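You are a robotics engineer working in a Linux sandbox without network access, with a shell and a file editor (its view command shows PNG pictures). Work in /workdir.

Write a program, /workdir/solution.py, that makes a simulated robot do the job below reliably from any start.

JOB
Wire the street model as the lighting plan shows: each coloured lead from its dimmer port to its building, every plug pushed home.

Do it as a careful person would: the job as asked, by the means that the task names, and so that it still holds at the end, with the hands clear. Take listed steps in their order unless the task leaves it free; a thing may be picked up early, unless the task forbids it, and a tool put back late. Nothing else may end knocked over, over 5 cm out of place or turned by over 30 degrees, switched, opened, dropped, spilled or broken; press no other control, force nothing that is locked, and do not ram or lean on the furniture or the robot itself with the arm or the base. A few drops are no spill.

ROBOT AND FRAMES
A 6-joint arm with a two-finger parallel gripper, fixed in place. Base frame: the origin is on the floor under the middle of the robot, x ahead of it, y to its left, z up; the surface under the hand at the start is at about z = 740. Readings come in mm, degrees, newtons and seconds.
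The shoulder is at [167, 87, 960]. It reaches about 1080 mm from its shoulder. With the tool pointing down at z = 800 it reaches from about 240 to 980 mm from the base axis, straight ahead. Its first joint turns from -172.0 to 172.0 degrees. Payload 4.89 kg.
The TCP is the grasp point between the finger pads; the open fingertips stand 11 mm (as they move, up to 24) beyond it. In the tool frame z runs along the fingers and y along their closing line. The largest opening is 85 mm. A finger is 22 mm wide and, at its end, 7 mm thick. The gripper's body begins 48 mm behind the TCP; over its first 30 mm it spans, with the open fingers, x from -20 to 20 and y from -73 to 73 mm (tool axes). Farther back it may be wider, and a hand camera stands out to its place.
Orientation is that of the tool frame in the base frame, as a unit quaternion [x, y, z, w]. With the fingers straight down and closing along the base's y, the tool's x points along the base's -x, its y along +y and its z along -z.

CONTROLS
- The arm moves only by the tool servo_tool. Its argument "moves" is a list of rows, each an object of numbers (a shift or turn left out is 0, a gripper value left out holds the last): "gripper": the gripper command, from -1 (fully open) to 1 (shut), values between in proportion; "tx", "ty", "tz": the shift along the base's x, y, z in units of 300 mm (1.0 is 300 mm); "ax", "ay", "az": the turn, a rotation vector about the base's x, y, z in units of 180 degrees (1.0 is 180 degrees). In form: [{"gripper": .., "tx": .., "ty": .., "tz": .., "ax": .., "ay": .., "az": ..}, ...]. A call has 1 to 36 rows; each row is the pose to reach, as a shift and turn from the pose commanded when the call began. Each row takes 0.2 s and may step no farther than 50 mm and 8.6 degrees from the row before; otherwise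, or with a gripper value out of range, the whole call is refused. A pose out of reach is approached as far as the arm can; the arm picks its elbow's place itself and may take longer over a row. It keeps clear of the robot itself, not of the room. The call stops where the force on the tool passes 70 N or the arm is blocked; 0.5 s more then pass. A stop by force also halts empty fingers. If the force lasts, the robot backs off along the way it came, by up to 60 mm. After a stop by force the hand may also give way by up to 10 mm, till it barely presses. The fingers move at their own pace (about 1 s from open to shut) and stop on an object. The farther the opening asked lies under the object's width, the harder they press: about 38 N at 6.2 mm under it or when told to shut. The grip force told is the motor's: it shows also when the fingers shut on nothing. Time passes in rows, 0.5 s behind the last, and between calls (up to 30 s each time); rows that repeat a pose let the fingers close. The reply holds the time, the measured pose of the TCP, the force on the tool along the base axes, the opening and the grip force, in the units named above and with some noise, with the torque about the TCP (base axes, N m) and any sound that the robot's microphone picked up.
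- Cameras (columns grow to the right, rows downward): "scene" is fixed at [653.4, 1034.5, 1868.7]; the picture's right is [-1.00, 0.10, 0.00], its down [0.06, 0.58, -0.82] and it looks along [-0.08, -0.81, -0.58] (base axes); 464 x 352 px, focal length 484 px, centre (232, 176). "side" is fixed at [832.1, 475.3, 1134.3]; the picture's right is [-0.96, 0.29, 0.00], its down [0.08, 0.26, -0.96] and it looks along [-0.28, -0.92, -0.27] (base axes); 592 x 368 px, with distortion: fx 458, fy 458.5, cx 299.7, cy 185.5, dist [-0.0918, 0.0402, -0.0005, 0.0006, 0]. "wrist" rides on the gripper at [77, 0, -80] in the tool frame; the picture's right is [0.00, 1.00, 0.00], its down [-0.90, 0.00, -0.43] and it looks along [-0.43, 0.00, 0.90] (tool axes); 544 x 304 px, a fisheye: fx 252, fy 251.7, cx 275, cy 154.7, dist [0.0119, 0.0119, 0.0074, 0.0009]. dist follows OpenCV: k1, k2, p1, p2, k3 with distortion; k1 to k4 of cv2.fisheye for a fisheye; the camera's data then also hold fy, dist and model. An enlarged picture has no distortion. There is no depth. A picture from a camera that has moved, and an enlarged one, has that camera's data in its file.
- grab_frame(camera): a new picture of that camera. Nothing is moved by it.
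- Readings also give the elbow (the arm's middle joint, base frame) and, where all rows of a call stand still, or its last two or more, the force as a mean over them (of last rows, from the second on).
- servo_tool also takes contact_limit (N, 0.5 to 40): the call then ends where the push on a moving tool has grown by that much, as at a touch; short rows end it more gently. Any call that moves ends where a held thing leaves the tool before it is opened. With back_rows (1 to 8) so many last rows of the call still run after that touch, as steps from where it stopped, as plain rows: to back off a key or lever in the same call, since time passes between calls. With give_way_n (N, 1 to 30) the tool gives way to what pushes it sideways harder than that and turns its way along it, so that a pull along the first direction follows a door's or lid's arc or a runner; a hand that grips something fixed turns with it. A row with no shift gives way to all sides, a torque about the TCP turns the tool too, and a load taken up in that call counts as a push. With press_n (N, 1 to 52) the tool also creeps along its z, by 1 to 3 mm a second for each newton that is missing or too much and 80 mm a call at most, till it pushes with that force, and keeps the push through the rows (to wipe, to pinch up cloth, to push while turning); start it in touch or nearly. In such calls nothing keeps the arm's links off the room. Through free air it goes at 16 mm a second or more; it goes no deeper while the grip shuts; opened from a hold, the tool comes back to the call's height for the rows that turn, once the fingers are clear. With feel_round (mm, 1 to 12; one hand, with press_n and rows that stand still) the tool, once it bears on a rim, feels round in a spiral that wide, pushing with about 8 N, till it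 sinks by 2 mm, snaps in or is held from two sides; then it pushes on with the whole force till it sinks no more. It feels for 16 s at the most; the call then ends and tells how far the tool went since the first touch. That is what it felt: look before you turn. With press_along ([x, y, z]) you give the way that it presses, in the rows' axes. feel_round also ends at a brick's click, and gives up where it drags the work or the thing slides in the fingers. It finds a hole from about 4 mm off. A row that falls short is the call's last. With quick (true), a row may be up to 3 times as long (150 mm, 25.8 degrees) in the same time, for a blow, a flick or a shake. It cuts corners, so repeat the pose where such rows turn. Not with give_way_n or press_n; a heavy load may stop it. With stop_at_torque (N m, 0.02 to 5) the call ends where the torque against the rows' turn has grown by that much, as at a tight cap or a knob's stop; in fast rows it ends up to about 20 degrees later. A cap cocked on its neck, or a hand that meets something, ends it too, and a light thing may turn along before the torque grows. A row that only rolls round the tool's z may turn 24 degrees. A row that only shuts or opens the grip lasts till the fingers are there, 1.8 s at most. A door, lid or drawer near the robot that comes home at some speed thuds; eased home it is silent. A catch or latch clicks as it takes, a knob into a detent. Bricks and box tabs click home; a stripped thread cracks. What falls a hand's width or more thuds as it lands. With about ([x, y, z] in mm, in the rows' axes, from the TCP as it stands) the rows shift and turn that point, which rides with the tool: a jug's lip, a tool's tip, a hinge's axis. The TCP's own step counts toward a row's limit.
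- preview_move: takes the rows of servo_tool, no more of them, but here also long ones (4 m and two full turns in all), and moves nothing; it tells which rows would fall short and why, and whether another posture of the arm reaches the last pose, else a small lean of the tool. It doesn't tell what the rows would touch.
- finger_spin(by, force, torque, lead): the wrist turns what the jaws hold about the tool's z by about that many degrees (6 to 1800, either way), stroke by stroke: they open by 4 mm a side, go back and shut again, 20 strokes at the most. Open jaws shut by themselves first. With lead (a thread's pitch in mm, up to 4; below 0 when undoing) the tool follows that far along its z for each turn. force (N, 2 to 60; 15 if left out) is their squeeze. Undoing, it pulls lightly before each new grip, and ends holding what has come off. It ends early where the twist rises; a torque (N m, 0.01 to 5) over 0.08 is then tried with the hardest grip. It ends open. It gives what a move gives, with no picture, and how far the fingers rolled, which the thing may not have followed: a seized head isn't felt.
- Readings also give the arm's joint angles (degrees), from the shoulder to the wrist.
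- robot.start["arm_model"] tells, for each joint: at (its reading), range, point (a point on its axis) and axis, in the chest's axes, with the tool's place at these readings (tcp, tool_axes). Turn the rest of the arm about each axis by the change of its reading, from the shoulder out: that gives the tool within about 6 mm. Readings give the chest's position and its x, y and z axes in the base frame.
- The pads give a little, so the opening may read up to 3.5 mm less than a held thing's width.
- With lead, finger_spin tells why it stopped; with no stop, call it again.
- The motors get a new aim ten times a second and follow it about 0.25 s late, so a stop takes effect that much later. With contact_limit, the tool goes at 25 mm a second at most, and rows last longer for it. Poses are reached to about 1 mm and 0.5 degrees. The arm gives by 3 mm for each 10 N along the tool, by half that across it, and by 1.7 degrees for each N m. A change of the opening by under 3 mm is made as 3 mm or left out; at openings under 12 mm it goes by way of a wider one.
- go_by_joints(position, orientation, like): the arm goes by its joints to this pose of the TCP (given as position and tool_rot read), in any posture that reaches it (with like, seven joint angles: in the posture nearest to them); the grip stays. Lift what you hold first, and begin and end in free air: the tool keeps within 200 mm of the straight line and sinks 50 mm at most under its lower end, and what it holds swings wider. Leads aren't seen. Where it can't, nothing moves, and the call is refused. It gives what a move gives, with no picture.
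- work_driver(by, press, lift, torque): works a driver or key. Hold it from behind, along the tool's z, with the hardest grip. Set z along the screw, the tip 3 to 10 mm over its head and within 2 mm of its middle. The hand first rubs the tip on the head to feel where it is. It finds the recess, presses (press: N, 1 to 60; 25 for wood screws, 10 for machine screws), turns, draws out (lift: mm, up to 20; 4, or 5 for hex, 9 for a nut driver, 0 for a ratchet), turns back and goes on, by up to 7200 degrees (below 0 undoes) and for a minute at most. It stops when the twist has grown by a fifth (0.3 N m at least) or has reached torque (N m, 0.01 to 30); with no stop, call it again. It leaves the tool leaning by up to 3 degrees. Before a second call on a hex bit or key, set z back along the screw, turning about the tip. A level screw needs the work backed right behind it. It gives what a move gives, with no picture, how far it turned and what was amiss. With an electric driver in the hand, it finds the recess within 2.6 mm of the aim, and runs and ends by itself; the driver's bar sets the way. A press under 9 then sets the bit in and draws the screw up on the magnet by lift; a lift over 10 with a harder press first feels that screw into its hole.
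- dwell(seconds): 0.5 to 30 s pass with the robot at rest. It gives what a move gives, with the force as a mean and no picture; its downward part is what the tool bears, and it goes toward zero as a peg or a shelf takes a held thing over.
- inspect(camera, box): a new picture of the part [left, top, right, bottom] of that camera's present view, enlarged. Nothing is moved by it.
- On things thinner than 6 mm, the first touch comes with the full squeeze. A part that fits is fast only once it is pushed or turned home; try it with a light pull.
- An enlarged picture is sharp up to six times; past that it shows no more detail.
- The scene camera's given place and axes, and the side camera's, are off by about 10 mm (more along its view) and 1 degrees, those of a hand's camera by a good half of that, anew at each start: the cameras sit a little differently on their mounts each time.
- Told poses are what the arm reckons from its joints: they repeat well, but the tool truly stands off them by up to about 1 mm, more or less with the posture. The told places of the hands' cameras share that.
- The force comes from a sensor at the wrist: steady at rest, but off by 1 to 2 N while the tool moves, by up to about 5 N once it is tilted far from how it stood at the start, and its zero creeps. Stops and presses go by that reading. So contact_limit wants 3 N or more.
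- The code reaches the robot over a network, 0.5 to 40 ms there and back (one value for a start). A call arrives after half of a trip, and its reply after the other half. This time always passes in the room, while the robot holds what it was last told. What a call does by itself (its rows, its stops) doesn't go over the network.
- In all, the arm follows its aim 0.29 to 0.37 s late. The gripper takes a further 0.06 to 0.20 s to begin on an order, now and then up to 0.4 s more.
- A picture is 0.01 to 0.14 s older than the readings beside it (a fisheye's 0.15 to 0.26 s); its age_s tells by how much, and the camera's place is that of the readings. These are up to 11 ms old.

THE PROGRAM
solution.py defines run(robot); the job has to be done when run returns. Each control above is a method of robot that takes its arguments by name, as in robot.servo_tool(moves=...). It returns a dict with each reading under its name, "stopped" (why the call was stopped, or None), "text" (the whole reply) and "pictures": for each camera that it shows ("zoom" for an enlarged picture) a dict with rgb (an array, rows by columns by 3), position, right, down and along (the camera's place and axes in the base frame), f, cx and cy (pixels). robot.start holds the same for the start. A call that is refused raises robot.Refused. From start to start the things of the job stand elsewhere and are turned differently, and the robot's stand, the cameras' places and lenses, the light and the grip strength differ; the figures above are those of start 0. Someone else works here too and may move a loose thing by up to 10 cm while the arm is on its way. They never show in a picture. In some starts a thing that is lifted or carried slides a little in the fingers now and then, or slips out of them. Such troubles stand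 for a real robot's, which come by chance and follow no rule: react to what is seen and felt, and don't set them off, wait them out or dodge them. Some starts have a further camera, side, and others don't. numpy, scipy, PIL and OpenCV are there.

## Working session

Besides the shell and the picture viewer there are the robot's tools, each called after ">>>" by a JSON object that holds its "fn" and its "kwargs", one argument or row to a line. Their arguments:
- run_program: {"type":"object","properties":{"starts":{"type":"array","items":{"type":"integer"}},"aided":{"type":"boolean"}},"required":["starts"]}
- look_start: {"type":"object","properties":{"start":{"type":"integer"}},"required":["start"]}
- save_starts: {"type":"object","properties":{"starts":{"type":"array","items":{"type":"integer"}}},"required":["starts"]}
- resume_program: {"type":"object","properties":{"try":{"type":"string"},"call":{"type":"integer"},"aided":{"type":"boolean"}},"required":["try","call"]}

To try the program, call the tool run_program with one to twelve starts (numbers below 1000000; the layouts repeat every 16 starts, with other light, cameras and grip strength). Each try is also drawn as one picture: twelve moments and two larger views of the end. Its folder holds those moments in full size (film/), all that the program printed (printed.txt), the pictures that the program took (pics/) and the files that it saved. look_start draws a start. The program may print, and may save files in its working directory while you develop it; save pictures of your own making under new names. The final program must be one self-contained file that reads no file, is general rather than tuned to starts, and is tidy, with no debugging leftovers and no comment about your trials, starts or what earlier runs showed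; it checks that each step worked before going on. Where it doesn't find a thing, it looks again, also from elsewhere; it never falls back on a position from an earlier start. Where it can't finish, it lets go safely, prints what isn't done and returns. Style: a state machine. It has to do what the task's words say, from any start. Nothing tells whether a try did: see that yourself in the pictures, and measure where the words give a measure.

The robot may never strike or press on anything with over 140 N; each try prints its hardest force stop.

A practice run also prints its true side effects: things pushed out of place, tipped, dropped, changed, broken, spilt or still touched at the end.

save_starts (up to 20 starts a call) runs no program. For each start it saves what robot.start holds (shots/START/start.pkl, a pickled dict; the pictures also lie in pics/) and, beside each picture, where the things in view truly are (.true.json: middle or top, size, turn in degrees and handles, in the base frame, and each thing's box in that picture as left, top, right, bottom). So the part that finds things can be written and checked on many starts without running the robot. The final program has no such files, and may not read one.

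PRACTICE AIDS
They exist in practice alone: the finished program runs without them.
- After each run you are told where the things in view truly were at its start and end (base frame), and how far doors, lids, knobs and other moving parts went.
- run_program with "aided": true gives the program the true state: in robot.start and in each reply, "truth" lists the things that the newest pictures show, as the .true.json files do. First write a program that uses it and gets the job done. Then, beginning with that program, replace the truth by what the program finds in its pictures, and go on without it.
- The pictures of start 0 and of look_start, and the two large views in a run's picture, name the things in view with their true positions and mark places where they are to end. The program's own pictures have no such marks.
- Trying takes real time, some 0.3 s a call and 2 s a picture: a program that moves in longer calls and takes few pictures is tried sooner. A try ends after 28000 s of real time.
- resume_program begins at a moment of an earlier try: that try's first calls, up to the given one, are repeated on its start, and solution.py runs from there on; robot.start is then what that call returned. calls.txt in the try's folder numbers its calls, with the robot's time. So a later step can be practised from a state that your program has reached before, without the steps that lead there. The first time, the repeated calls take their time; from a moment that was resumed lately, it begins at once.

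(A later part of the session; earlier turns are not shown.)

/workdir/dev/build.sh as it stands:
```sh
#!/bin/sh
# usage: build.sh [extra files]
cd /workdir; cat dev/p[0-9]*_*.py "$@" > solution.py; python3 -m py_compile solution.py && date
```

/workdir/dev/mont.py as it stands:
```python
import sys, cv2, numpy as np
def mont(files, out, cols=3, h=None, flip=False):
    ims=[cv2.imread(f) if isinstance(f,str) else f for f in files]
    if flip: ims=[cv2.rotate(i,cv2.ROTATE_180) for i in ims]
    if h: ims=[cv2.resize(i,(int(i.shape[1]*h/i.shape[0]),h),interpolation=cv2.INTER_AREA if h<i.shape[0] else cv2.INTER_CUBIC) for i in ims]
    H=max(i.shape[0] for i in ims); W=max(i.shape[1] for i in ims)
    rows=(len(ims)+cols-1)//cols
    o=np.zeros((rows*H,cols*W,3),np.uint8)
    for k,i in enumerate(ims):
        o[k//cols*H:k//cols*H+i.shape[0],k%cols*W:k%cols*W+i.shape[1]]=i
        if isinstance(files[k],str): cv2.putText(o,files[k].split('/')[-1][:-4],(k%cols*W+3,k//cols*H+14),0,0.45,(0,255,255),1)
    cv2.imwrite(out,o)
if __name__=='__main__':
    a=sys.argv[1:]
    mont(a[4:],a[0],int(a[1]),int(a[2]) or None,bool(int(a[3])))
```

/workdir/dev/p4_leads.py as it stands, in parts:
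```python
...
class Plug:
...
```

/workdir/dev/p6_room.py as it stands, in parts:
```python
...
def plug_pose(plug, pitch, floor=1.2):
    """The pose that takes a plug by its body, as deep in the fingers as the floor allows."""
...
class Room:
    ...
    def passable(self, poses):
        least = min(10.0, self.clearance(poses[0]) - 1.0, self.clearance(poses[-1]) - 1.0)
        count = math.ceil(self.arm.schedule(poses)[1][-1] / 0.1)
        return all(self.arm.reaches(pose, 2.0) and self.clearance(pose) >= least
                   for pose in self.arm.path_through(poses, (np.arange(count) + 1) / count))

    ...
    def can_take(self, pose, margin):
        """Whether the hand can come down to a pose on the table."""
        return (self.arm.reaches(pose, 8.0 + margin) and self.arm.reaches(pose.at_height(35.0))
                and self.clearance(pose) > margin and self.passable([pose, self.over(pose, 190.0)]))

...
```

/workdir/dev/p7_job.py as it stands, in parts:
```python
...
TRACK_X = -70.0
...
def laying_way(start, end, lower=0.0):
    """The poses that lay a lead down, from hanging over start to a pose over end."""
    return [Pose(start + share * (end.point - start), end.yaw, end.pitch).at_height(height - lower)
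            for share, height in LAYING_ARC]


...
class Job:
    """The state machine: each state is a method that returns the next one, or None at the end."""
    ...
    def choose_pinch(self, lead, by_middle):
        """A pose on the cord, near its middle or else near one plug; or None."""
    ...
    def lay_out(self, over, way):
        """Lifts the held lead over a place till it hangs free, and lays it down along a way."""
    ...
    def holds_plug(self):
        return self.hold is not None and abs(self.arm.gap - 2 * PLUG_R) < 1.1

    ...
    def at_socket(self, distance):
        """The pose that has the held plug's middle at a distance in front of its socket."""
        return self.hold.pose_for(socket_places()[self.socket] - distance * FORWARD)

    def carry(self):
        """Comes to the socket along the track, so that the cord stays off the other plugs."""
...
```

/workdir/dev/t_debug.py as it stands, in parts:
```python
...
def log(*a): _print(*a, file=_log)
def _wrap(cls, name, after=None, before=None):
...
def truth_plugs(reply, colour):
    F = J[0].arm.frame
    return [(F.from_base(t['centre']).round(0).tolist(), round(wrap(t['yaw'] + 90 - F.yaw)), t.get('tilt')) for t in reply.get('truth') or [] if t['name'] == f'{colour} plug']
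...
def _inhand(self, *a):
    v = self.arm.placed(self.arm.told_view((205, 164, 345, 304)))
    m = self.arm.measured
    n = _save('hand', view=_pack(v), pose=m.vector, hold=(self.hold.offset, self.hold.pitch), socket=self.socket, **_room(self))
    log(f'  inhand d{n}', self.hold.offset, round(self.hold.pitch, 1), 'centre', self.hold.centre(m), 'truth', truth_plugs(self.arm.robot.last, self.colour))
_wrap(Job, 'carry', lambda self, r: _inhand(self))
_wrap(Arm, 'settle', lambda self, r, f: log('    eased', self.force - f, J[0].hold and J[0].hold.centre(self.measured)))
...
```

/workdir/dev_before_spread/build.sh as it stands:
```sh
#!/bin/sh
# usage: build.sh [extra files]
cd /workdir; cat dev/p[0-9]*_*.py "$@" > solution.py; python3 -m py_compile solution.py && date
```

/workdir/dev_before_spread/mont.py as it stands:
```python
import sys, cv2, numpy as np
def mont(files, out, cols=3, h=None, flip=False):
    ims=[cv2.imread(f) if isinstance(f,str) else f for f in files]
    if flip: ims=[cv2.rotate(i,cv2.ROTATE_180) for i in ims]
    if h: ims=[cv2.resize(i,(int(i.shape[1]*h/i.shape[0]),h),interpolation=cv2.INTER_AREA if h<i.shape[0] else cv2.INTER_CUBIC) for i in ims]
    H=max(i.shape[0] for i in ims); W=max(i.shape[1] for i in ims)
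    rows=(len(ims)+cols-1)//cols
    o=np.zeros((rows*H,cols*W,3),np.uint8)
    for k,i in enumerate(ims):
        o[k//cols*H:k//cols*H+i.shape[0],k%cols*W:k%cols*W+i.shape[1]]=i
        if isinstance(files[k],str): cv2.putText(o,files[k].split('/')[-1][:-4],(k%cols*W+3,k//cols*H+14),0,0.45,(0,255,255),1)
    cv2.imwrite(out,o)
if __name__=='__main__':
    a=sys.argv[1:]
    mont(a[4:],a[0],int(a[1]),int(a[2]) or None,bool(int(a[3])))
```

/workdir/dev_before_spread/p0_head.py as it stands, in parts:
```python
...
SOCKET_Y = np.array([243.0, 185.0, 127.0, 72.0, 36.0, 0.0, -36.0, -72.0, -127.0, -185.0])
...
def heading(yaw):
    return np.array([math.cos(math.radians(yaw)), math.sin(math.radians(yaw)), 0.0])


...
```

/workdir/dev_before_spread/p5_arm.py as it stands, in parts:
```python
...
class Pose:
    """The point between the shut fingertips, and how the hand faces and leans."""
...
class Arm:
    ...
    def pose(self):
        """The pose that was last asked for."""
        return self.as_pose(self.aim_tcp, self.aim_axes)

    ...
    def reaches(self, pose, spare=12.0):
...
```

>>> {"fn": "resume_program", "kwargs": {
  "try": "runs/033_start2015",
  "call": 444,
  "aided": true
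}}

```text
start 2015: the program ran to its end; ended at 973 s after 49 calls; force stops 0; side effects: street red lead b is still touched; picture: runs/034_start2015/film.png
truly, at the start (base frame, mm): red model lead middle [318.0, -715.0, 744.0]; red plug middle [411.0, -804.0, 747.0], turned -138.0 degrees; red plug middle [377.0, -829.0, 747.0], turned -144.0 degrees; blue model lead middle [813.0, -193.0, 743.0]; blue plug middle [882.0, -301.0, 747.0], turned -157.0 degrees; blue plug middle [842.0, -318.0, 747.0], turned -157.0 degrees; yellow model lead middle [369.0, -692.0, 744.0]; yellow plug middle [487.0, -718.0, 747.0], turned -114.0 degrees; yellow plug middle [481.0, -770.0, 747.0], turned -121.0 degrees; green model lead middle [859.0, -68.0, 743.0]; green plug middle [936.0, -171.0, 747.0], turned -153.0 degrees; green plug middle [897.0, -191.0, 747.0], turned -153.0 degrees; white model lead middle [204.0, -784.0, 743.0]; white plug middle [322.0, -836.0, 747.0], turned -123.0 degrees; white plug middle [298.0, -872.0, 747.0], turned -123.0 degrees
truly, at the end (base frame, mm): red model lead middle [738.0, -275.0, 779.0]; red plug middle [925.0, -280.0, 754.0], turned -105.0 degrees; red plug middle [590.0, -394.0, 841.0], turned 136.0 degrees; blue model lead middle [475.0, -448.0, 758.0]; blue plug middle [494.0, -574.0, 778.0], turned -136.0 degrees; blue plug middle [609.0, -459.0, 778.0], turned -134.0 degrees; yellow model lead middle [604.0, -334.0, 766.0]; yellow plug middle [583.0, -484.0, 778.0], turned -135.0 degrees; yellow plug middle [755.0, -312.0, 777.0], turned -134.0 degrees; green model lead middle [438.0, -473.0, 757.0]; green plug middle [453.0, -615.0, 778.0], turned -136.0 degrees; green plug middle [558.0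, -509.0, 778.0], turned -135.0 degrees; white model lead middle [532.0, -394.0, 758.0]; white plug middle [532.0, -535.0, 778.0], turned -136.0 degrees; white plug middle [673.0, -394.0, 777.0], turned -133.0 degrees; lighting plan middle [792.0, -777.0, 872.0], turned -119.0 degrees
filled 8 {'red': 1}
```

```bash
cd /workdir && grep TRACE runs/034_start2015/log.txt | cut -c1-200; P=runs/034_start2015/pics; python3 dev/mont.py /tmp/m1.png 4 330 0 $(ls $P/*_side.png | tail -7) $(ls $P/*_side.png | tail -1) $(ls $P/*_scene.png | tail -7)  $(ls $P/*_scene.png | tail -1) $(ls $P/*_wrist.png | tail -7 | head -4)
```

```text
   TRACE top [ -70. -133.  470.    0.    5.] [([-133.0, -133.0, 53.0], -171, 9), ([-67.0, -133.0, 476.0], 0, 88)]
   TRACE 0 [-145.  372.  470.  -90.    5.] [([-146.0, 419.0, 48.0], 99, 10), ([-146.0, 368.0, 475.0], -89, 91)]
   TRACE 1 [-145.  372.  425.  -90.    5.] [([-142.0, 384.0, 21.0], 96, 34), ([-146.0, 368.0, 431.0], -89, 91)]
   TRACE 2 [-128.  303.  385.  -90.    5.] [([-146.0, 387.0, 17.0], 99, 50), ([-129.0, 299.0, 391.0], -89, 91)]
   TRACE 3 [-104.  204.  300.  -90.    5.] [([79.0, 398.0, 14.0], 89, 61), ([-104.0, 200.0, 306.0], -89, 91)]
   TRACE 4 [-83. 114. 170. -90.   5.] [([80.0, 389.0, 13.0], 42, 62), ([-83.0, 110.0, 176.0], -89, 91)]
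   TRACE 5 [-73.  72.  95. -90.   5.] [([83.0, 386.0, 14.0], 30, 61), ([-74.0, 68.0, 101.0], -89, 91)]
```

View /tmp/m1.png

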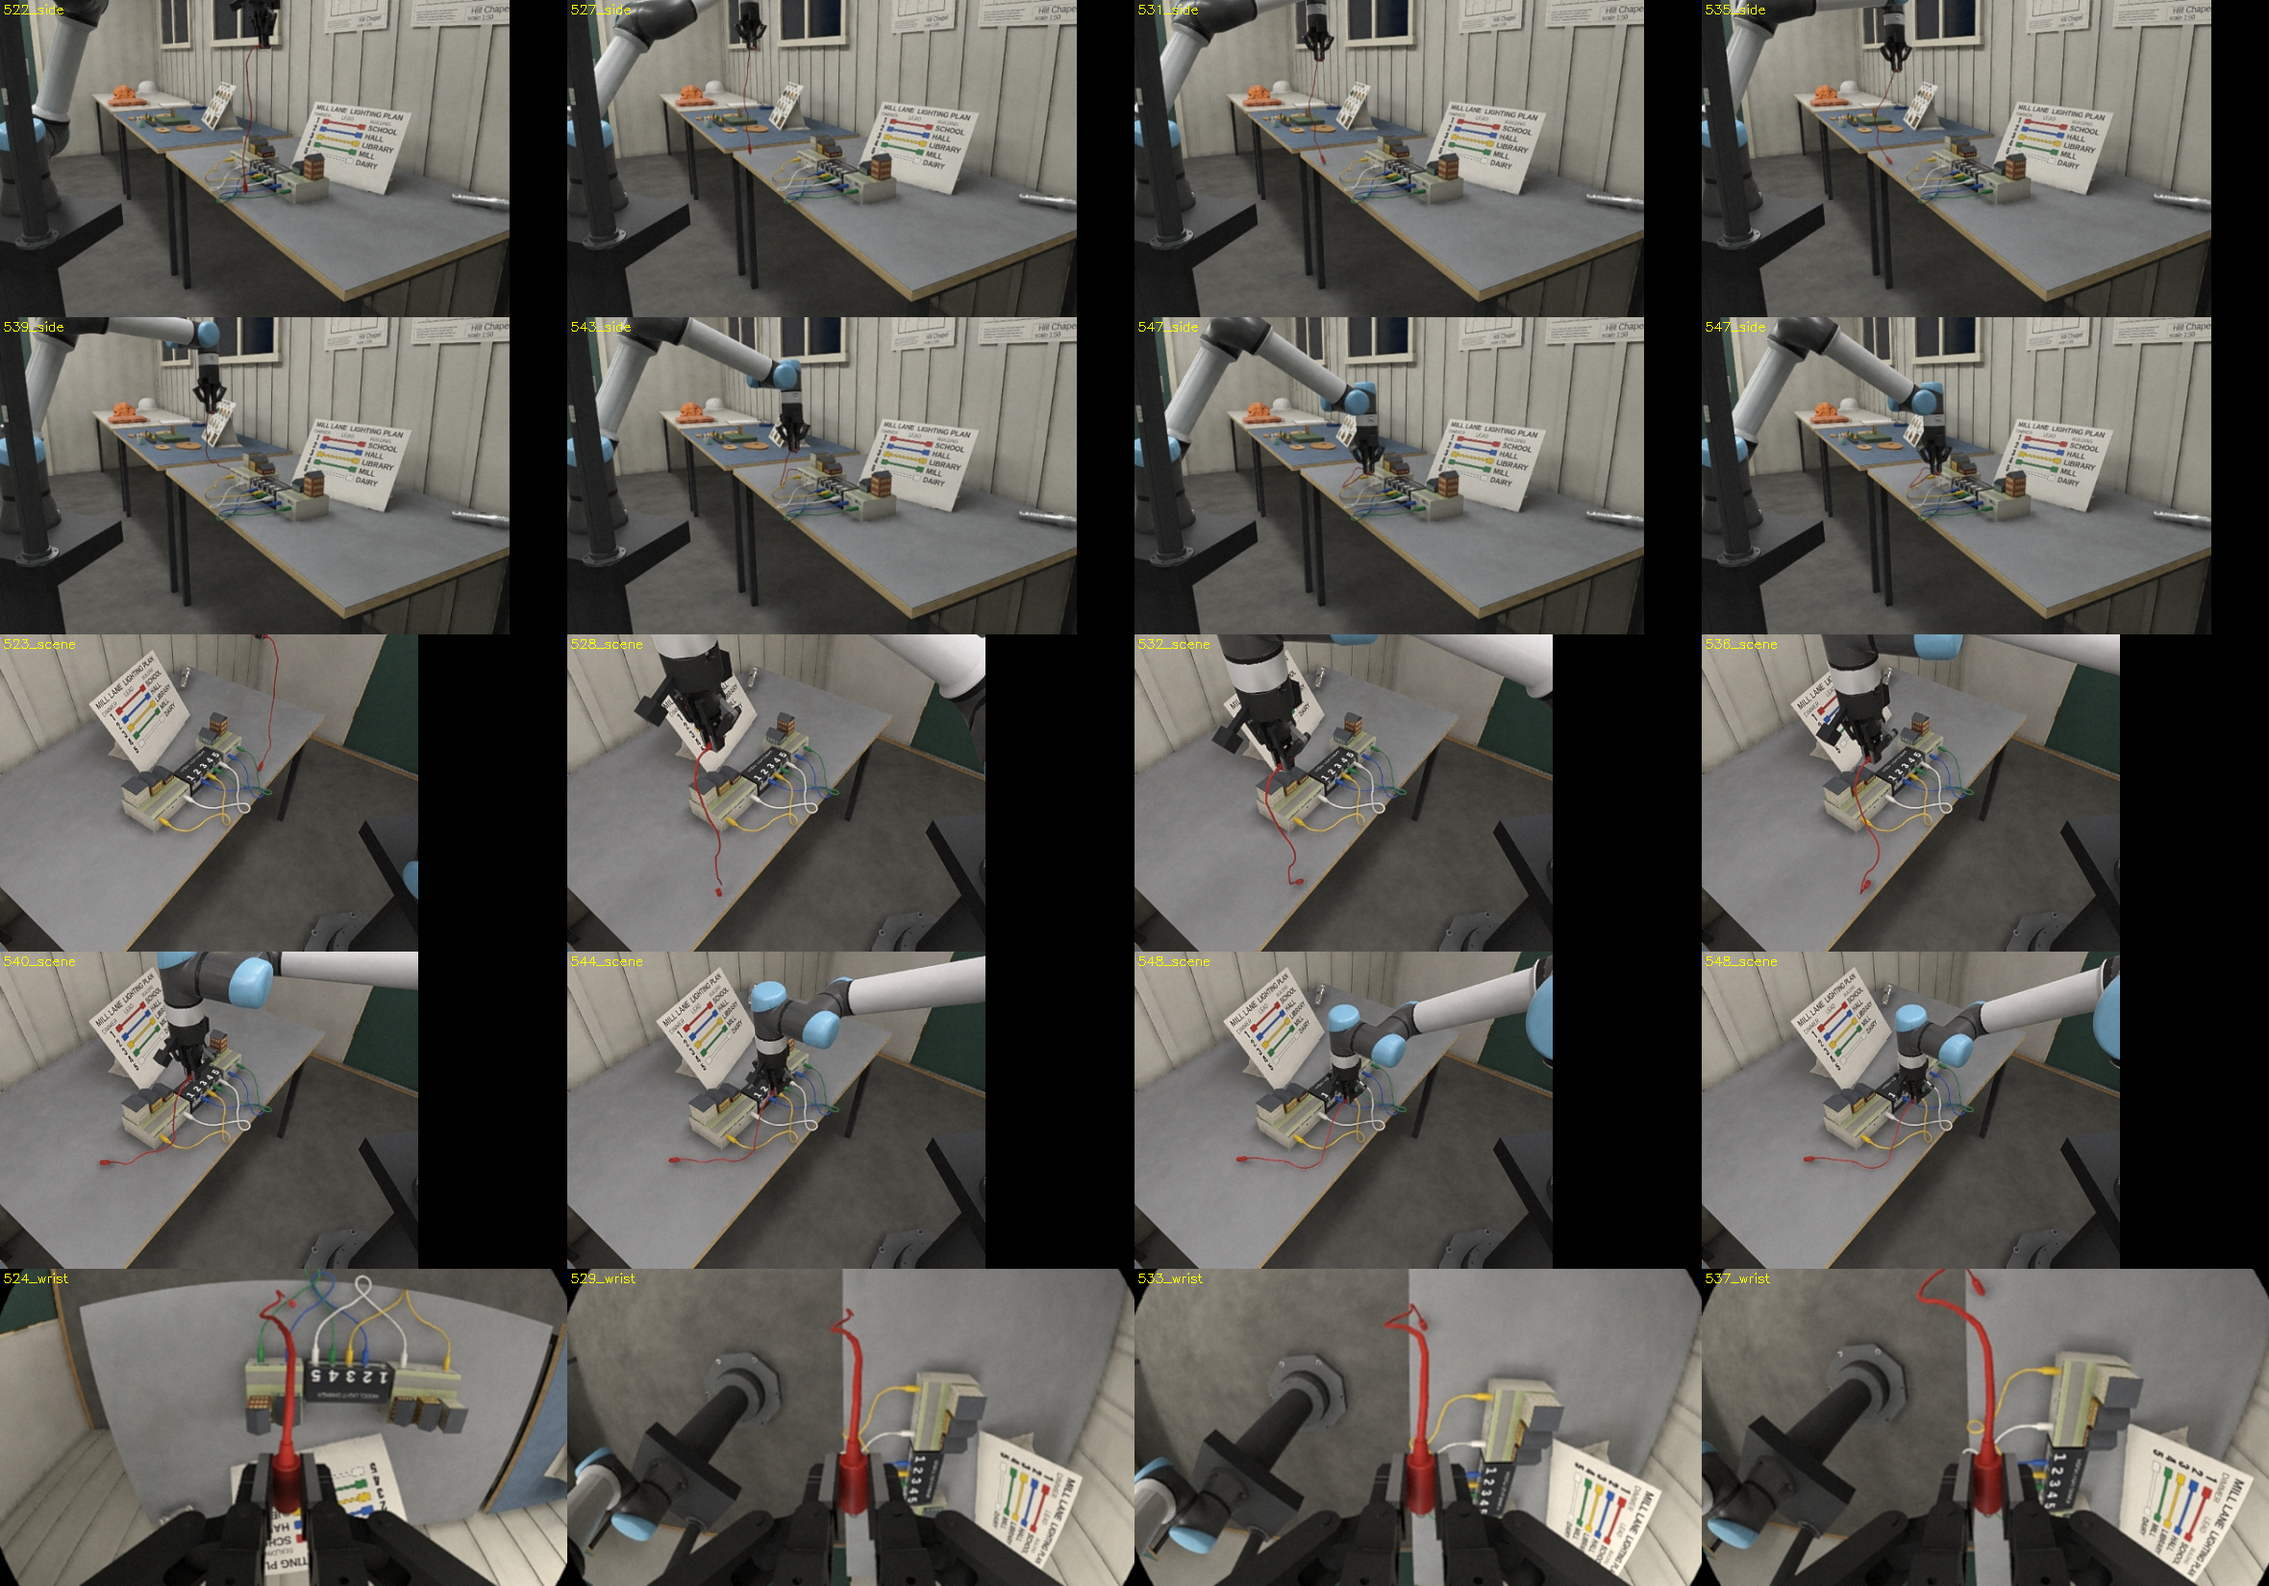

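```bash
cd /workdir && cat > dev/t_exp.py <<'E'

# ---- experiment: ways to lay the last lead down
import random, zlib
_rng = random.Random()
_plan = Job.plan_step
_state_ = {}
def plan_step(self, wanted):
    if len(wanted) > 1: return _plan(self, wanted)
    if 'spreads' not in _state_:
        _rng.seed(zlib.crc32(self.arm.robot.start['pictures']['wrist']['rgb'].tobytes()))
        _state_['spreads'] = _rng.choice(SPREADS); log('EXP spreads', _state_['spreads'], wanted)
    state = _plan(self, wanted)
    if state == self.pick and _state_['spreads']:
        _state_['spreads'] -= 1
        self.pinch = self.choose_pinch(self.lead, False)
        if self.pinch:
            self.plug = None
            return self.spread
    return state
Job.plan_step = plan_step
_pick = Job.pick
def pick(self):
    state = _pick(self)
    return self.experiment if len(self.room.filled) == 8 else state
Job.pick = pick
def experiment(self):
    arm, room = self.arm, self.room
    variants = list(VARIANTS); _rng.shuffle(variants)
    middle = self.lead.middle
    log('EXP lead', self.colour, 'bend', self.bends[self.colour], 'socket y', SOCKET_Y[self.socket])
    for v in variants:
        way = make_way(self, *v)
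        if not (arm.reaches(way[0]) and room.passable(way)):
            log('EXP', v, 'unreachable'); continue
        over = np.clip(middle, (TRACK_X, -np.inf, 0.0), (40.0, np.inf, 0.0))
        try:
            self.lay_out(Pose(over, arm.pose.yaw, self.hold.pitch), way)
            a = loose(self)
            self.carry()
        except Trouble as t:
            log('EXP', v, 'trouble', t)
            if not self.holds_plug(): break
            continue
        b = loose(self)
        if b:
            middle = (np.array(b[0]) + arm.pose.point) / 2
            ok = b[0][2] > 0 and room.can_take(plug_pose(Plug(np.array(b[0], float), heading(b[1])), 5.0), 7.0)
        log('EXP', v, 'laid', a, 'end', b, b and bool(ok))
    raise SystemExit
def loose(self):
    found = truth_plugs(self.arm.robot.grab_frame(camera='scene'), self.colour)
    found = [p for p in found if np.linalg.norm(np.array(p[0]) - self.arm.pose.point) > 30]
    return found[0] if found else None
Job.experiment = experiment
Job.carry = _carry0
E
python3 - <<'E'
s=open('/workdir/dev/t_debug.py').read()
if '_carry0' not in s:
    s=s.replace("_wrap(Job, 'carry', lambda self, r: _inhand(self))","_carry0 = Job.carry\n_wrap(Job, 'carry', lambda self, r: _inhand(self))")
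    open('/workdir/dev/t_debug.py','w').write(s)
E
cat > /tmp/t_a.py <<'E'
SPREADS = (0, 0, 1, 2)
VARIANTS = [(side, k, span) for side in (1, -1) for k in (90, 45, 0) for span in (300, 420)]
def make_way(self, side, k, span):
    end = self.at_socket(-TRACK_X)
    start = np.array([-90.0 + 47 * math.cos(math.radians(k)), end.point[1] + side * span, 0.0])
    return laying_way(start, Pose(end.point, -side * k, end.pitch))
E
dev/build.sh dev/t_debug.py dev/t_exp.py /tmp/t_a.py; grep -n "def lane" -A22 dev/old_p7_hoist.txt | head -50
```

```text
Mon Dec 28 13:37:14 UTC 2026
```

>>> {"fn": "run_program", "kwargs": {
  "starts": [128,129,130,131,132,133,134,135,136,141,142,143],
  "aided": true
}}

```text
start 128: the program ran to its end; ended at 1013 s after 574 calls; force stops 0; side effects: street blue lead a on the floor; street blue lead b on the floor; picture: runs/035_start128/film.png
truly, at the start (base frame, mm): red model lead middle [199.0, -564.0, 743.0]; red plug middle [282.0, -662.0, 747.0], turned -149.0 degrees; red plug middle [245.0, -685.0, 747.0], turned -149.0 degrees; blue model lead middle [748.0, -223.0, 744.0]; blue plug middle [803.0, -291.0, 747.0], turned -105.0 degrees; blue plug middle [791.0, -334.0, 747.0], turned -105.0 degrees; yellow model lead middle [328.0, -574.0, 743.0]; yellow plug middle [404.0, -681.0, 747.0], turned -158.0 degrees; yellow plug middle [363.0, -697.0, 747.0], turned -158.0 degrees; green model lead middle [804.0, -213.0, 743.0]; green plug middle [911.0, -285.0, 747.0], turned -134.0 degrees; green plug middle [881.0, -317.0, 747.0], turned -134.0 degrees; white model lead middle [64.0, -735.0, 743.0]; white plug middle [189.0, -768.0, 747.0], turned -115.0 degrees; white plug middle [170.0, -808.0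, 747.0], turned -115.0 degrees
truly, at the end (base frame, mm): red model lead middle [487.0, -206.0, 754.0]; red plug middle [528.0, -327.0, 778.0], turned -135.0 degrees; red plug middle [608.0, -247.0, 778.0], turned -135.0 degrees; blue model lead middle [637.0, -74.0, 3.0]; blue plug middle [523.0, -194.0, 7.0], turned 168.0 degrees; blue plug middle [669.0, 91.0, 7.0], turned 30.0 degrees; yellow model lead middle [516.0, -226.0, 759.0]; yellow plug middle [649.0, -206.0, 778.0], turned -135.0 degrees; yellow plug middle [477.0, -378.0, 778.0], turned -135.0 degrees; green model lead middle [316.0, -369.0, 752.0]; green plug middle [452.0, -403.0, 778.0], turned -135.0 degrees; green plug middle [346.0, -509.0, 778.0], turned -135.0 degrees; white model lead middle [426.0, -287.0, 758.0]; white plug middle [426.0, -429.0, 778.0], turned -135.0 degrees; white plug middle [567.0, -288.0, 777.0], turned -135.0 degrees; lighting plan middle [718.0, -621.0, 872.0], turned -143.0 degrees
filled 8 {'green': 2, 'yellow': 1, 'blue': 12} cpu 66

start 129: the program ran to its end; ended at 926 s after 406 calls; force stops 0; side effects: street red lead a is still touched; picture: runs/035_start129/film.png
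truly, at the start (base frame, mm): red model lead middle [387.0, -775.0, 746.0]; red plug middle [516.0, -775.0, 747.0], turned -104.0 degrees; red plug middle [506.0, -818.0, 747.0], turned -104.0 degrees; blue model lead middle [798.0, -137.0, 743.0]; blue plug middle [916.0, -188.0, 747.0], turned -124.0 degrees; blue plug middle [892.0, -225.0, 747.0], turned -124.0 degrees; yellow model lead middle [430.0, -451.0, 743.0]; yellow plug middle [480.0, -570.0, 747.0], turned -167.0 degrees; yellow plug middle [437.0, -580.0, 747.0], turned -167.0 degrees; green model lead middle [936.0, -76.0, 743.0]; green plug middle [1049.0, -139.0, 747.0], turned -129.0 degrees; green plug middle [1021.0, -173.0, 747.0], turned -129.0 degrees; white model lead middle [303.0, -596.0, 743.0]; white plug middle [360.0, -712.0, 747.0], turned -164.0 degrees; white plug middle [318.0, -724.0, 747.0], turned -164.0 degrees
truly, at the end (base frame, mm): red model lead middle [504.0, -263.0, 738.0]; red plug middle [653.0, -308.0, 777.0], turned -135.0 degrees; red plug middle [420.0, -403.0, 753.0], turned 132.0 degrees; blue model lead middle [506.0, -348.0, 758.0]; blue plug middle [529.0, -468.0, 778.0], turned -136.0 degrees; blue plug middle [644.0, -353.0, 778.0], turned -134.0 degrees; yellow model lead middle [641.0, -229.0, 759.0]; yellow plug middle [618.0, -377.0, 778.0], turned -136.0 degrees; yellow plug middle [790.0, -206.0, 778.0], turned -135.0 degrees; green model lead middle [469.0, -371.0, 757.0]; green plug middle [488.0, -509.0, 778.0], turned -136.0 degrees; green plug middle [593.0, -403.0, 778.0], turned -135.0 degrees; white model lead middle [567.0, -296.0, 759.0]; white plug middle [568.0, -429.0, 778.0], turned -135.0 degrees; white plug middle [708.0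, -288.0, 778.0], turned -135.0 degrees; lighting plan middle [864.0, -605.0, 872.0], turned -152.0 degrees
EXIT
filled 8 {} cpu 41

start 130: the program ran to its end; ended at 1102 s after 447 calls; force stops 0; side effects: street white lead a is still touched; picture: runs/035_start130/film.png
truly, at the start (base frame, mm): red model lead middle [307.0, -497.0, 743.0]; red plug middle [403.0, -584.0, 747.0], turned -142.0 degrees; red plug middle [368.0, -611.0, 747.0], turned -142.0 degrees; blue model lead middle [829.0, 4.0, 743.0]; blue plug middle [882.0, -114.0, 747.0], turned -166.0 degrees; blue plug middle [840.0, -125.0, 747.0], turned -165.0 degrees; yellow model lead middle [438.0, -508.0, 743.0]; yellow plug middle [554.0, -564.0, 747.0], turned -126.0 degrees; yellow plug middle [528.0, -600.0, 747.0], turned -126.0 degrees; green model lead middle [963.0, -61.0, 743.0]; green plug middle [1057.0, -150.0, 747.0], turned -143.0 degrees; green plug middle [1022.0, -176.0, 747.0], turned -143.0 degrees; white model lead middle [227.0, -607.0, 743.0]; white plug middle [346.0, -658.0, 747.0], turned -123.0 degrees; white plug middle [322.0, -695.0, 747.0], turned -123.0 degrees
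truly, at the end (base frame, mm): red model lead middle [587.0, -108.0, 755.0]; red plug middle [634.0, -221.0, 778.0], turned -135.0 degrees; red plug middle [714.0, -141.0, 778.0], turned -135.0 degrees; blue model lead middle [476.0, -236.0, 756.0]; blue plug middle [494.0, -361.0, 778.0], turned -136.0 degrees; blue plug middle [608.0, -247.0, 778.0], turned -134.0 degrees; yellow model lead middle [602.0, -121.0, 761.0]; yellow plug middle [583.0, -272.0, 778.0], turned -136.0 degrees; yellow plug middle [754.0, -100.0, 777.0], turned -133.0 degrees; green model lead middle [440.0, -260.0, 757.0]; green plug middle [453.0, -402.0, 778.0], turned -136.0 degrees; green plug middle [558.0, -297.0, 778.0], turned -136.0 degrees; white model lead middle [617.0, -172.0, 779.0]; white plug middle [520.0, -313.0, 780.0], turned -134.0 degrees; white plug middle [814.0, -84.0, 754.0], turned 3.0 degrees; lighting plan middle [902.0, -460.0, 872.0], turned -119.0 degrees
EXIT
filled 8 {} cpu 41

start 131: the program ran to its end; ended at 1087 s after 451 calls; force stops 0; side effects: street blue lead b is still touched; picture: runs/035_start131/film.png
truly, at the start (base frame, mm): red model lead middle [427.0, -800.0, 745.0]; red plug middle [553.0, -834.0, 747.0], turned -120.0 degrees; red plug middle [531.0, -872.0, 747.0], turned -120.0 degrees; blue model lead middle [831.0, -221.0, 744.0]; blue plug middle [903.0, -327.0, 747.0], turned -156.0 degrees; blue plug middle [863.0, -348.0, 747.0], turned -155.0 degrees; yellow model lead middle [378.0, -608.0, 743.0]; yellow plug middle [400.0, -733.0, 747.0], turned -164.0 degrees; green model lead middle [789.0, -191.0, 744.0]; green plug middle [919.0, -188.0, 747.0], turned -100.0 degrees; green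 plug middle [910.0, -233.0, 747.0], turned -98.0 degrees; white model lead middle [308.0, -790.0, 743.0]; white plug middle [371.0, -902.0, 747.0], turned -160.0 degrees; white plug middle [330.0, -917.0, 747.0], turned -160.0 degrees
truly, at the end (base frame, mm): red model lead middle [554.0, -285.0, 755.0]; red plug middle [599.0, -398.0, 778.0], turned -135.0 degrees; red plug middle [678.0, -318.0, 778.0], turned -133.0 degrees; blue model lead middle [400.0, -458.0, 762.0]; blue plug middle [233.0, -584.0, 753.0], turned 146.0 degrees; blue plug middle [558.0, -408.0, 780.0], turned -133.0 degrees; yellow model lead middle [550.0, -299.0, 764.0]; yellow plug middle [548.0, -449.0, 778.0], turned -135.0 degrees; yellow plug middle [719.0, -277.0, 777.0], turned -133.0 degrees; green model lead middle [388.0, -439.0, 752.0]; green plug middle [522.0, -474.0, 778.0], turned -135.0 degrees; green plug middle [417.0, -580.0, 778.0], turned -135.0 degrees; white model lead middle [500.0, -358.0, 759.0]; white plug middle [497.0, -500.0, 778.0], turned -136.0 degrees; white plug middle [637.0, -359.0, 778.0], turned -134.0 degrees; lighting plan middle [778.0, -697.0, 872.0], turned -124.0 degrees
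EXIT
filled 8 {} cpu 43

start 132: the program ran to its end; ended at 1167 s after 437 calls; force stops 0; side effects: street red lead a is still touched; picture: runs/035_start132/film.png
truly, at the start (base frame, mm): red model lead middle [269.0, -737.0, 744.0]; red plug middle [391.0, -775.0, 747.0], turned -121.0 degrees; red plug middle [372.0, -817.0, 747.0], turned -121.0 degrees; blue model lead middle [750.0, -72.0, 743.0]; blue plug middle [794.0, -193.0, 747.0], turned -170.0 degrees; blue plug middle [750.0, -200.0, 747.0], turned -170.0 degrees; yellow model lead middle [241.0, -515.0, 743.0]; yellow plug middle [338.0, -601.0, 747.0], turned -141.0 degrees; yellow plug middle [304.0, -628.0, 747.0], turned -141.0 degrees; green model lead middle [736.0, -199.0, 744.0]; green plug middle [848.0, -241.0, 747.0], turned -106.0 degrees; green plug middle [836.0, -284.0, 747.0], turned -106.0 degrees; white model lead middle [282.0, -724.0, 745.0]; white plug middle [316.0, -850.0, 747.0], turned -164.0 degrees; white plug middle [259.0, -850.0, 747.0], turned 174.0 degrees
truly, at the end (base frame, mm): red model lead middle [569.0, -145.0, 756.0]; red plug middle [511.0, -309.0, 778.0], turned -135.0 degrees; blue model lead middle [379.0, -337.0, 757.0]; blue plug middle [388.0, -468.0, 778.0], turned -136.0 degrees; blue plug middle [502.0, -353.0, 778.0], turned -134.0 degrees; yellow model lead middle [499.0, -228.0, 757.0]; yellow plug middle [477.0, -378.0, 778.0], turned -136.0 degrees; yellow plug middle [649.0, -206.0, 778.0], turned -134.0 degrees; green model lead middle [322.0, -387.0, 755.0]; green plug middle [346.0, -509.0, 778.0], turned -135.0 degrees; green plug middle [452.0, -404.0, 778.0], turned -135.0 degrees; white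 model lead middle [420.0, -293.0, 755.0]; white plug middle [426.0, -429.0, 778.0], turned -135.0 degrees; white plug middle [567.0, -288.0, 778.0], turned -134.0 degrees; lighting plan middle [729.0, -569.0, 872.0], turned -150.0 degrees
EXIT
filled 8 {} cpu 40

start 133: the program ran to its end; ended at 1267 s after 487 calls; force stops 0; side effects: street white lead a is still touched; picture: runs/035_start133/film.png
truly, at the start (base frame, mm): red model lead middle [318.0, -732.0, 743.0]; red plug middle [426.0, -802.0, 747.0], turned -132.0 degrees; red plug middle [397.0, -834.0, 747.0], turned -132.0 degrees; blue model lead middle [691.0, -181.0, 743.0]; blue plug middle [800.0, -238.0, 747.0], turned -116.0 degrees; blue plug middle [781.0, -278.0, 747.0], turned -116.0 degrees; yellow model lead middle [326.0, -560.0, 743.0]; yellow plug middle [424.0, -647.0, 747.0], turned -148.0 degrees; yellow plug middle [387.0, -670.0, 747.0], turned -148.0 degrees; green model lead middle [812.0, -177.0, 743.0]; green plug middle [891.0, -275.0, 747.0], turned -143.0 degrees; green plug middle [856.0, -301.0, 747.0], turned -143.0 degrees; white model lead middle [158.0, -736.0, 743.0]; white plug middle [279.0, -781.0, 747.0], turned -120.0 degrees; white plug middle [257.0, -819.0, 747.0], turned -120.0 degrees; lighting plan middle [710.0, -678.0, 872.0], turned -151.0 degrees
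truly, at the end (base frame, mm): red model lead middle [464.0, -276.0, 765.0]; red plug middle [528.0, -327.0, 778.0], turned -135.0 degrees; red plug middle [607.0, -247.0, 778.0], turned -133.0 degrees; blue model lead middle [384.0, -329.0, 760.0]; blue plug middle [388.0, -468.0, 778.0], turned -136.0 degrees; blue plug middle [503.0, -352.0, 778.0], turned -135.0 degrees; yellow model lead middle [500.0, -228.0, 758.0]; yellow plug middle [477.0, -378.0, 778.0], turned -136.0 degrees; yellow plug middle [649.0, -206.0, 778.0], turned -134.0 degrees; green model lead middle [366.0, -357.0, 764.0]; green plug middle [347.0, -508.0, 778.0], turned -138.0 degrees; green plug middle [452.0, -403.0, 778.0], turned -135.0 degrees; white model lead middle [236.0, -445.0, 754.0]; white plug middle [409.0, -412.0, 778.0], turned -135.0 degrees; white plug middle [140.0, -623.0, 753.0], turned 134.0 degrees; lighting plan middle [710.0, -678.0, 872.0], turned -151.0 degrees
EXIT
filled 8 {} cpu 44

start 134: the program ran to its end; ended at 1124 s after 455 calls; force stops 0; side effects: street white lead a is still touched; picture: runs/035_start134/film.png
truly, at the start (base frame, mm): red model lead middle [248.0, -620.0, 743.0]; red plug middle [328.0, -721.0, 747.0], turned -151.0 degrees; red plug middle [290.0, -742.0, 747.0], turned -151.0 degrees; blue model lead middle [786.0, -253.0, 743.0]; blue plug middle [903.0, -306.0, 747.0], turned -123.0 degrees; blue plug middle [879.0, -343.0, 747.0], turned -123.0 degrees; yellow model lead middle [355.0, -676.0, 743.0]; yellow plug middle [462.0, -738.0, 747.0], turned -119.0 degrees; yellow plug middle [441.0, -777.0, 747.0], turned -119.0 degrees; green model lead middle [814.0, -120.0, 743.0]; green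 plug middle [940.0, -148.0, 747.0], turned -112.0 degrees; green plug middle [924.0, -189.0, 747.0], turned -112.0 degrees; white model lead middle [306.0, -796.0, 743.0]; white plug middle [379.0, -902.0, 747.0], turned -155.0 degrees; white plug middle [339.0, -920.0, 747.0], turned -155.0 degrees
truly, at the end (base frame, mm): red model lead middle [549.0, -285.0, 757.0]; red plug middle [599.0, -398.0, 778.0], turned -136.0 degrees; red plug middle [678.0, -318.0, 778.0], turned -134.0 degrees; blue model lead middle [436.0, -418.0, 756.0]; blue plug middle [458.0, -538.0, 778.0], turned -136.0 degrees; blue plug middle [573.0, -423.0, 778.0], turned -134.0 degrees; yellow model lead middle [568.0, -303.0, 760.0]; yellow plug middle [548.0, -449.0, 778.0], turned -136.0 degrees; yellow plug middle [719.0, -277.0, 778.0], turned -133.0 degrees; green model lead middle [398.0, -442.0, 757.0]; green plug middle [417.0, -579.0, 778.0], turned -136.0 degrees; green plug middle [522.0, -474.0, 778.0], turned -135.0 degrees; white model lead middle [499.0, -309.0, 754.0]; white plug middle [478.0, -480.0, 778.0], turned 44.0 degrees; white plug middle [677.0, -239.0, 753.0], turned 93.0 degrees; lighting plan middle [782.0, -639.0, 872.0], turned -129.0 degrees
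EXIT
filled 8 {} cpu 42

start 135: the program ran to its end; ended at 1388 s after 587 calls; force stops 0; side effects: street white lead a is still touched; picture: runs/035_start135/film.png
truly, at the start (base frame, mm): red model lead middle [418.0, -718.0, 743.0]; red plug middle [531.0, -776.0, 747.0], turned -122.0 degrees; red plug middle [508.0, -813.0, 747.0], turned -122.0 degrees; blue model lead middle [954.0, -222.0, 743.0]; blue plug middle [1041.0, -321.0, 747.0], turned -160.0 degrees; blue plug middle [1000.0, -335.0, 747.0], turned -160.0 degrees; yellow model lead middle [481.0, -579.0, 743.0]; yellow plug middle [560.0, -685.0, 747.0], turned -166.0 degrees; yellow plug middle [517.0, -696.0, 747.0], turned -166.0 degrees; green model lead middle [904.0, -167.0, 744.0]; green plug middle [1021.0, -199.0, 747.0], turned -101.0 degrees; green plug middle [1013.0, -243.0, 747.0], turned -101.0 degrees; white model lead middle [274.0, -725.0, 743.0]; white plug middle [401.0, -751.0, 747.0], turned -111.0 degrees; white plug middle [385.0, -792.0, 747.0], turned -111.0 degrees
truly, at the end (base frame, mm): red model lead middle [627.0, -209.0, 755.0]; red plug middle [670.0, -327.0, 778.0], turned -135.0 degrees; red plug middle [749.0, -247.0, 778.0], turned -134.0 degrees; blue model lead middle [514.0, -331.0, 754.0]; blue plug middle [529.0, -468.0, 778.0], turned -136.0 degrees; blue plug middle [644.0, -353.0, 778.0], turned -134.0 degrees; yellow model lead middle [642.0, -227.0, 766.0]; yellow plug middle [619.0, -378.0, 778.0], turned -136.0 degrees; yellow plug middle [790.0, -206.0, 778.0], turned -134.0 degrees; green model lead middle [464.0, -383.0, 757.0]; green plug middle [488.0, -508.0, 778.0], turned -137.0 degrees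; green plug middle [593.0, -404.0, 778.0], turned -134.0 degrees; white model lead middle [494.0, -512.0, 751.0]; white plug middle [545.0, -408.0, 778.0], turned -135.0 degrees; white plug middle [634.0, -620.0, 747.0], turned -69.0 degrees; lighting plan middle [871.0, -590.0, 872.0], turned -120.0 degrees
EXIT
filled 8 {'blue': 3} cpu 53

start 136: the program ran to its end; ended at 1044 s after 455 calls; force stops 0; side effects: street white lead a is still touched; picture: runs/035_start136/film.png
truly, at the start (base frame, mm): red model lead middle [450.0, -719.0, 743.0]; red plug middle [528.0, -822.0, 747.0], turned -152.0 degrees; red plug middle [489.0, -843.0, 747.0], turned -153.0 degrees; blue model lead middle [811.0, -161.0, 743.0]; blue plug middle [894.0, -259.0, 747.0], turned -150.0 degrees; blue plug middle [856.0, -281.0, 747.0], turned -150.0 degrees; yellow model lead middle [479.0, -669.0, 744.0]; yellow plug middle [595.0, -658.0, 747.0], turned -143.0 degrees; yellow plug middle [566.0, -697.0, 747.0], turned -147.0 degrees; green model lead middle [907.0, -233.0, 743.0]; green plug middle [969.0, -331.0, 747.0], turned -136.0 degrees; green plug middle [937.0, -361.0, 747.0], turned -136.0 degrees; white model lead middle [199.0, -659.0, 743.0]; white plug middle [295.0, -746.0, 747.0], turned -142.0 degrees; white plug middle [260.0, -773.0, 747.0], turned -142.0 degrees
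truly, at the end (base frame, mm): red model lead middle [571.0, -315.0, 765.0]; red plug middle [634.0, -362.0, 778.0], turned -135.0 degrees; red plug middle [713.0, -283.0, 778.0], turned -133.0 degrees; blue model lead middle [489.0, -366.0, 758.0]; blue plug middle [494.0, -503.0, 778.0], turned -136.0 degrees; blue plug middle [609.0, -388.0, 778.0], turned -135.0 degrees; yellow model lead middle [593.0, -313.0, 761.0]; yellow plug middle [755.0, -242.0, 778.0], turned -135.0 degrees; yellow plug middle [583.0, -413.0, 778.0], turned -136.0 degrees; green model lead middle [478.0, -397.0, 762.0]; green plug middle [453.0, -544.0, 778.0], turned -136.0 degrees; green plug middle [558.0, -439.0, 778.0], turned -135.0 degrees; white model lead middle [479.0, -288.0, 746.0]; white plug middle [516.0, -446.0, 779.0], turned -134.0 degrees; white plug middle [619.0, -217.0, 747.0], turned 91.0 degrees; lighting plan middle [854.0, -651.0, 872.0], turned -125.0 degrees
EXIT
filled 8 {'yellow': 1} cpu 43

start 141: the program ran to its end; ended at 1757 s after 646 calls; force stops 0; side effects: street yellow lead b is still touched; picture: runs/035_start141/film.png
truly, at the start (base frame, mm): red model lead middle [368.0, -666.0, 748.0]; red plug middle [459.0, -757.0, 747.0], turned -148.0 degrees; red plug middle [421.0, -780.0, 747.0], turned -148.0 degrees; blue model lead middle [806.0, -118.0, 743.0]; blue plug middle [860.0, -235.0, 747.0], turned -165.0 degrees; blue plug middle [818.0, -246.0, 747.0], turned -165.0 degrees; yellow model lead middle [275.0, -668.0, 743.0]; yellow plug middle [404.0, -666.0, 747.0], turned -99.0 degrees; yellow plug middle [397.0, -710.0, 747.0], turned -99.0 degrees; green model lead middle [792.0, -17.0, 744.0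]; green plug middle [900.0, -89.0, 747.0], turned -134.0 degrees; green plug middle [869.0, -120.0, 747.0], turned -134.0 degrees; white model lead middle [204.0, -613.0, 744.0]; white plug middle [275.0, -721.0, 747.0], turned -155.0 degrees; white plug middle [235.0, -739.0, 747.0], turned -156.0 degrees
truly, at the end (base frame, mm): red model lead middle [603.0, -200.0, 756.0]; red plug middle [564.0, -291.0, 778.0], turned -136.0 degrees; red plug middle [643.0, -211.0, 778.0], turned -135.0 degrees; blue model lead middle [407.0, -301.0, 756.0]; blue plug middle [423.0, -432.0, 778.0], turned -136.0 degrees; blue plug middle [538.0, -317.0, 778.0], turned -134.0 degrees; yellow model lead middle [336.0, -375.0, 767.0]; yellow plug middle [161.0, -499.0, 754.0], turned 134.0 degrees; yellow plug middle [497.0, -326.0, 783.0], turned -131.0 degrees; green model lead middle [360.0, -340.0, 755.0]; green plug middle [382.0, -473.0, 778.0], turned -136.0 degrees; green plug middle [487.0, -368.0, 778.0], turned -135.0 degrees; white model lead middle [458.0, -253.0, 759.0]; white plug middle [462.0, -393.0, 778.0], turned 45.0 degrees; white plug middle [602.0, -253.0, 778.0], turned -133.0 degrees; lighting plan middle [715.0, -589.0, 872.0], turned -131.0 degrees
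EXIT
filled 8 {'red': 3, 'white': 3} cpu 52

start 142: the program ran to its end; ended at 1173 s after 457 calls; force stops 0; side effects: street white lead a is still touched; picture: runs/035_start142/film.png
truly, at the start (base frame, mm): red model lead middle [195.0, -606.0, 744.0]; red plug middle [306.0, -685.0, 747.0], turned -136.0 degrees; red plug middle [264.0, -708.0, 747.0], turned -130.0 degrees; blue model lead middle [670.0, -123.0, 743.0]; blue plug middle [769.0, -205.0, 747.0], turned -139.0 degrees; blue plug middle [736.0, -234.0, 747.0], turned -139.0 degrees; yellow model lead middle [251.0, -590.0, 743.0]; yellow plug middle [379.0, -605.0, 747.0], turned -109.0 degrees; yellow plug middle [367.0, -647.0, 747.0], turned -110.0 degrees; green model lead middle [827.0, -153.0, 743.0]; green plug middle [937.0, -219.0, 747.0], turned -131.0 degrees; green plug middle [908.0, -252.0, 747.0], turned -131.0 degrees; white model lead middle [191.0, -731.0, 743.0]; white plug middle [268.0, -834.0, 747.0], turned -153.0 degrees; white plug middle [229.0, -854.0, 747.0], turned -153.0 degrees
truly, at the end (base frame, mm): red model lead middle [483.0, -210.0, 754.0]; red plug middle [528.0, -327.0, 778.0], turned -135.0 degrees; red plug middle [608.0, -247.0, 778.0], turned -134.0 degrees; blue model lead middle [366.0, -345.0, 757.0]; blue plug middle [388.0, -468.0, 778.0], turned -136.0 degrees; blue plug middle [502.0, -353.0, 778.0], turned -134.0 degrees; yellow model lead middle [497.0, -228.0, 765.0]; yellow plug middle [477.0, -378.0, 778.0], turned -136.0 degrees; yellow plug middle [649.0, -206.0, 778.0], turned -134.0 degrees; green model lead middle [330.0, -368.0, 756.0]; green plug middle [347.0, -508.0, 777.0], turned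 -138.0 degrees; green plug middle [452.0, -403.0, 778.0], turned -135.0 degrees; white model lead middle [239.0, -444.0, 753.0]; white plug middle [410.0, -415.0, 782.0], turned -132.0 degrees; white plug middle [161.0, -624.0, 753.0], turned 159.0 degrees; lighting plan middle [705.0, -588.0, 872.0], turned -134.0 degrees
EXIT
filled 8 {} cpu 42

start 143: the program ran to its end; ended at 820 s after 360 calls; force stops 0; side effects: street red lead a is still touched; picture: runs/035_start143/film.png
truly, at the start (base frame, mm): red model lead middle [318.0, -715.0, 744.0]; red plug middle [411.0, -804.0, 747.0], turned -138.0 degrees; red plug middle [377.0, -829.0, 747.0], turned -144.0 degrees; blue model lead middle [813.0, -193.0, 743.0]; blue plug middle [882.0, -301.0, 747.0], turned -157.0 degrees; yellow model lead middle [369.0, -692.0, 744.0]; yellow plug middle [487.0, -718.0, 747.0], turned -114.0 degrees; yellow plug middle [481.0, -770.0, 747.0], turned -121.0 degrees; green model lead middle [859.0, -68.0, 743.0]; green plug middle [936.0, -171.0, 747.0], turned -153.0 degrees; green plug middle [897.0, -191.0, 747.0], turned -153.0 degrees; white model lead middle [204.0, -784.0, 743.0]; white plug middle [322.0, -836.0, 747.0], turned -123.0 degrees; white plug middle [298.0, -872.0, 747.0], turned -123.0 degrees
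truly, at the end (base frame, mm): red model lead middle [450.0, -445.0, 761.0]; red plug middle [617.0, -416.0, 777.0], turned -135.0 degrees; red plug middle [377.0, -627.0, 753.0], turned 159.0 degrees; blue model lead middle [472.0, -451.0, 758.0]; blue plug middle [494.0, -574.0, 778.0], turned -136.0 degrees; blue plug middle [608.0, -459.0, 778.0], turned -134.0 degrees; yellow model lead middle [586.0, -334.0, 764.0]; yellow plug middle [583.0, -484.0, 778.0], turned -135.0 degrees; yellow plug middle [755.0, -312.0, 778.0], turned -135.0 degrees; green model lead middle [434.0, -476.0, 757.0]; green plug middle [453.0, -615.0, 778.0], turned -136.0 degrees; green plug middle [558.0, -509.0, 778.0], turned -135.0 degrees; white model lead middle [535.0, -392.0, 761.0]; white plug middle [532.0, -535.0, 778.0], turned -135.0 degrees; white plug middle [673.0, -394.0, 778.0], turned -134.0 degrees; lighting plan middle [792.0, -777.0, 872.0], turned -119.0 degrees
EXIT
filled 8 {} cpu 37
```

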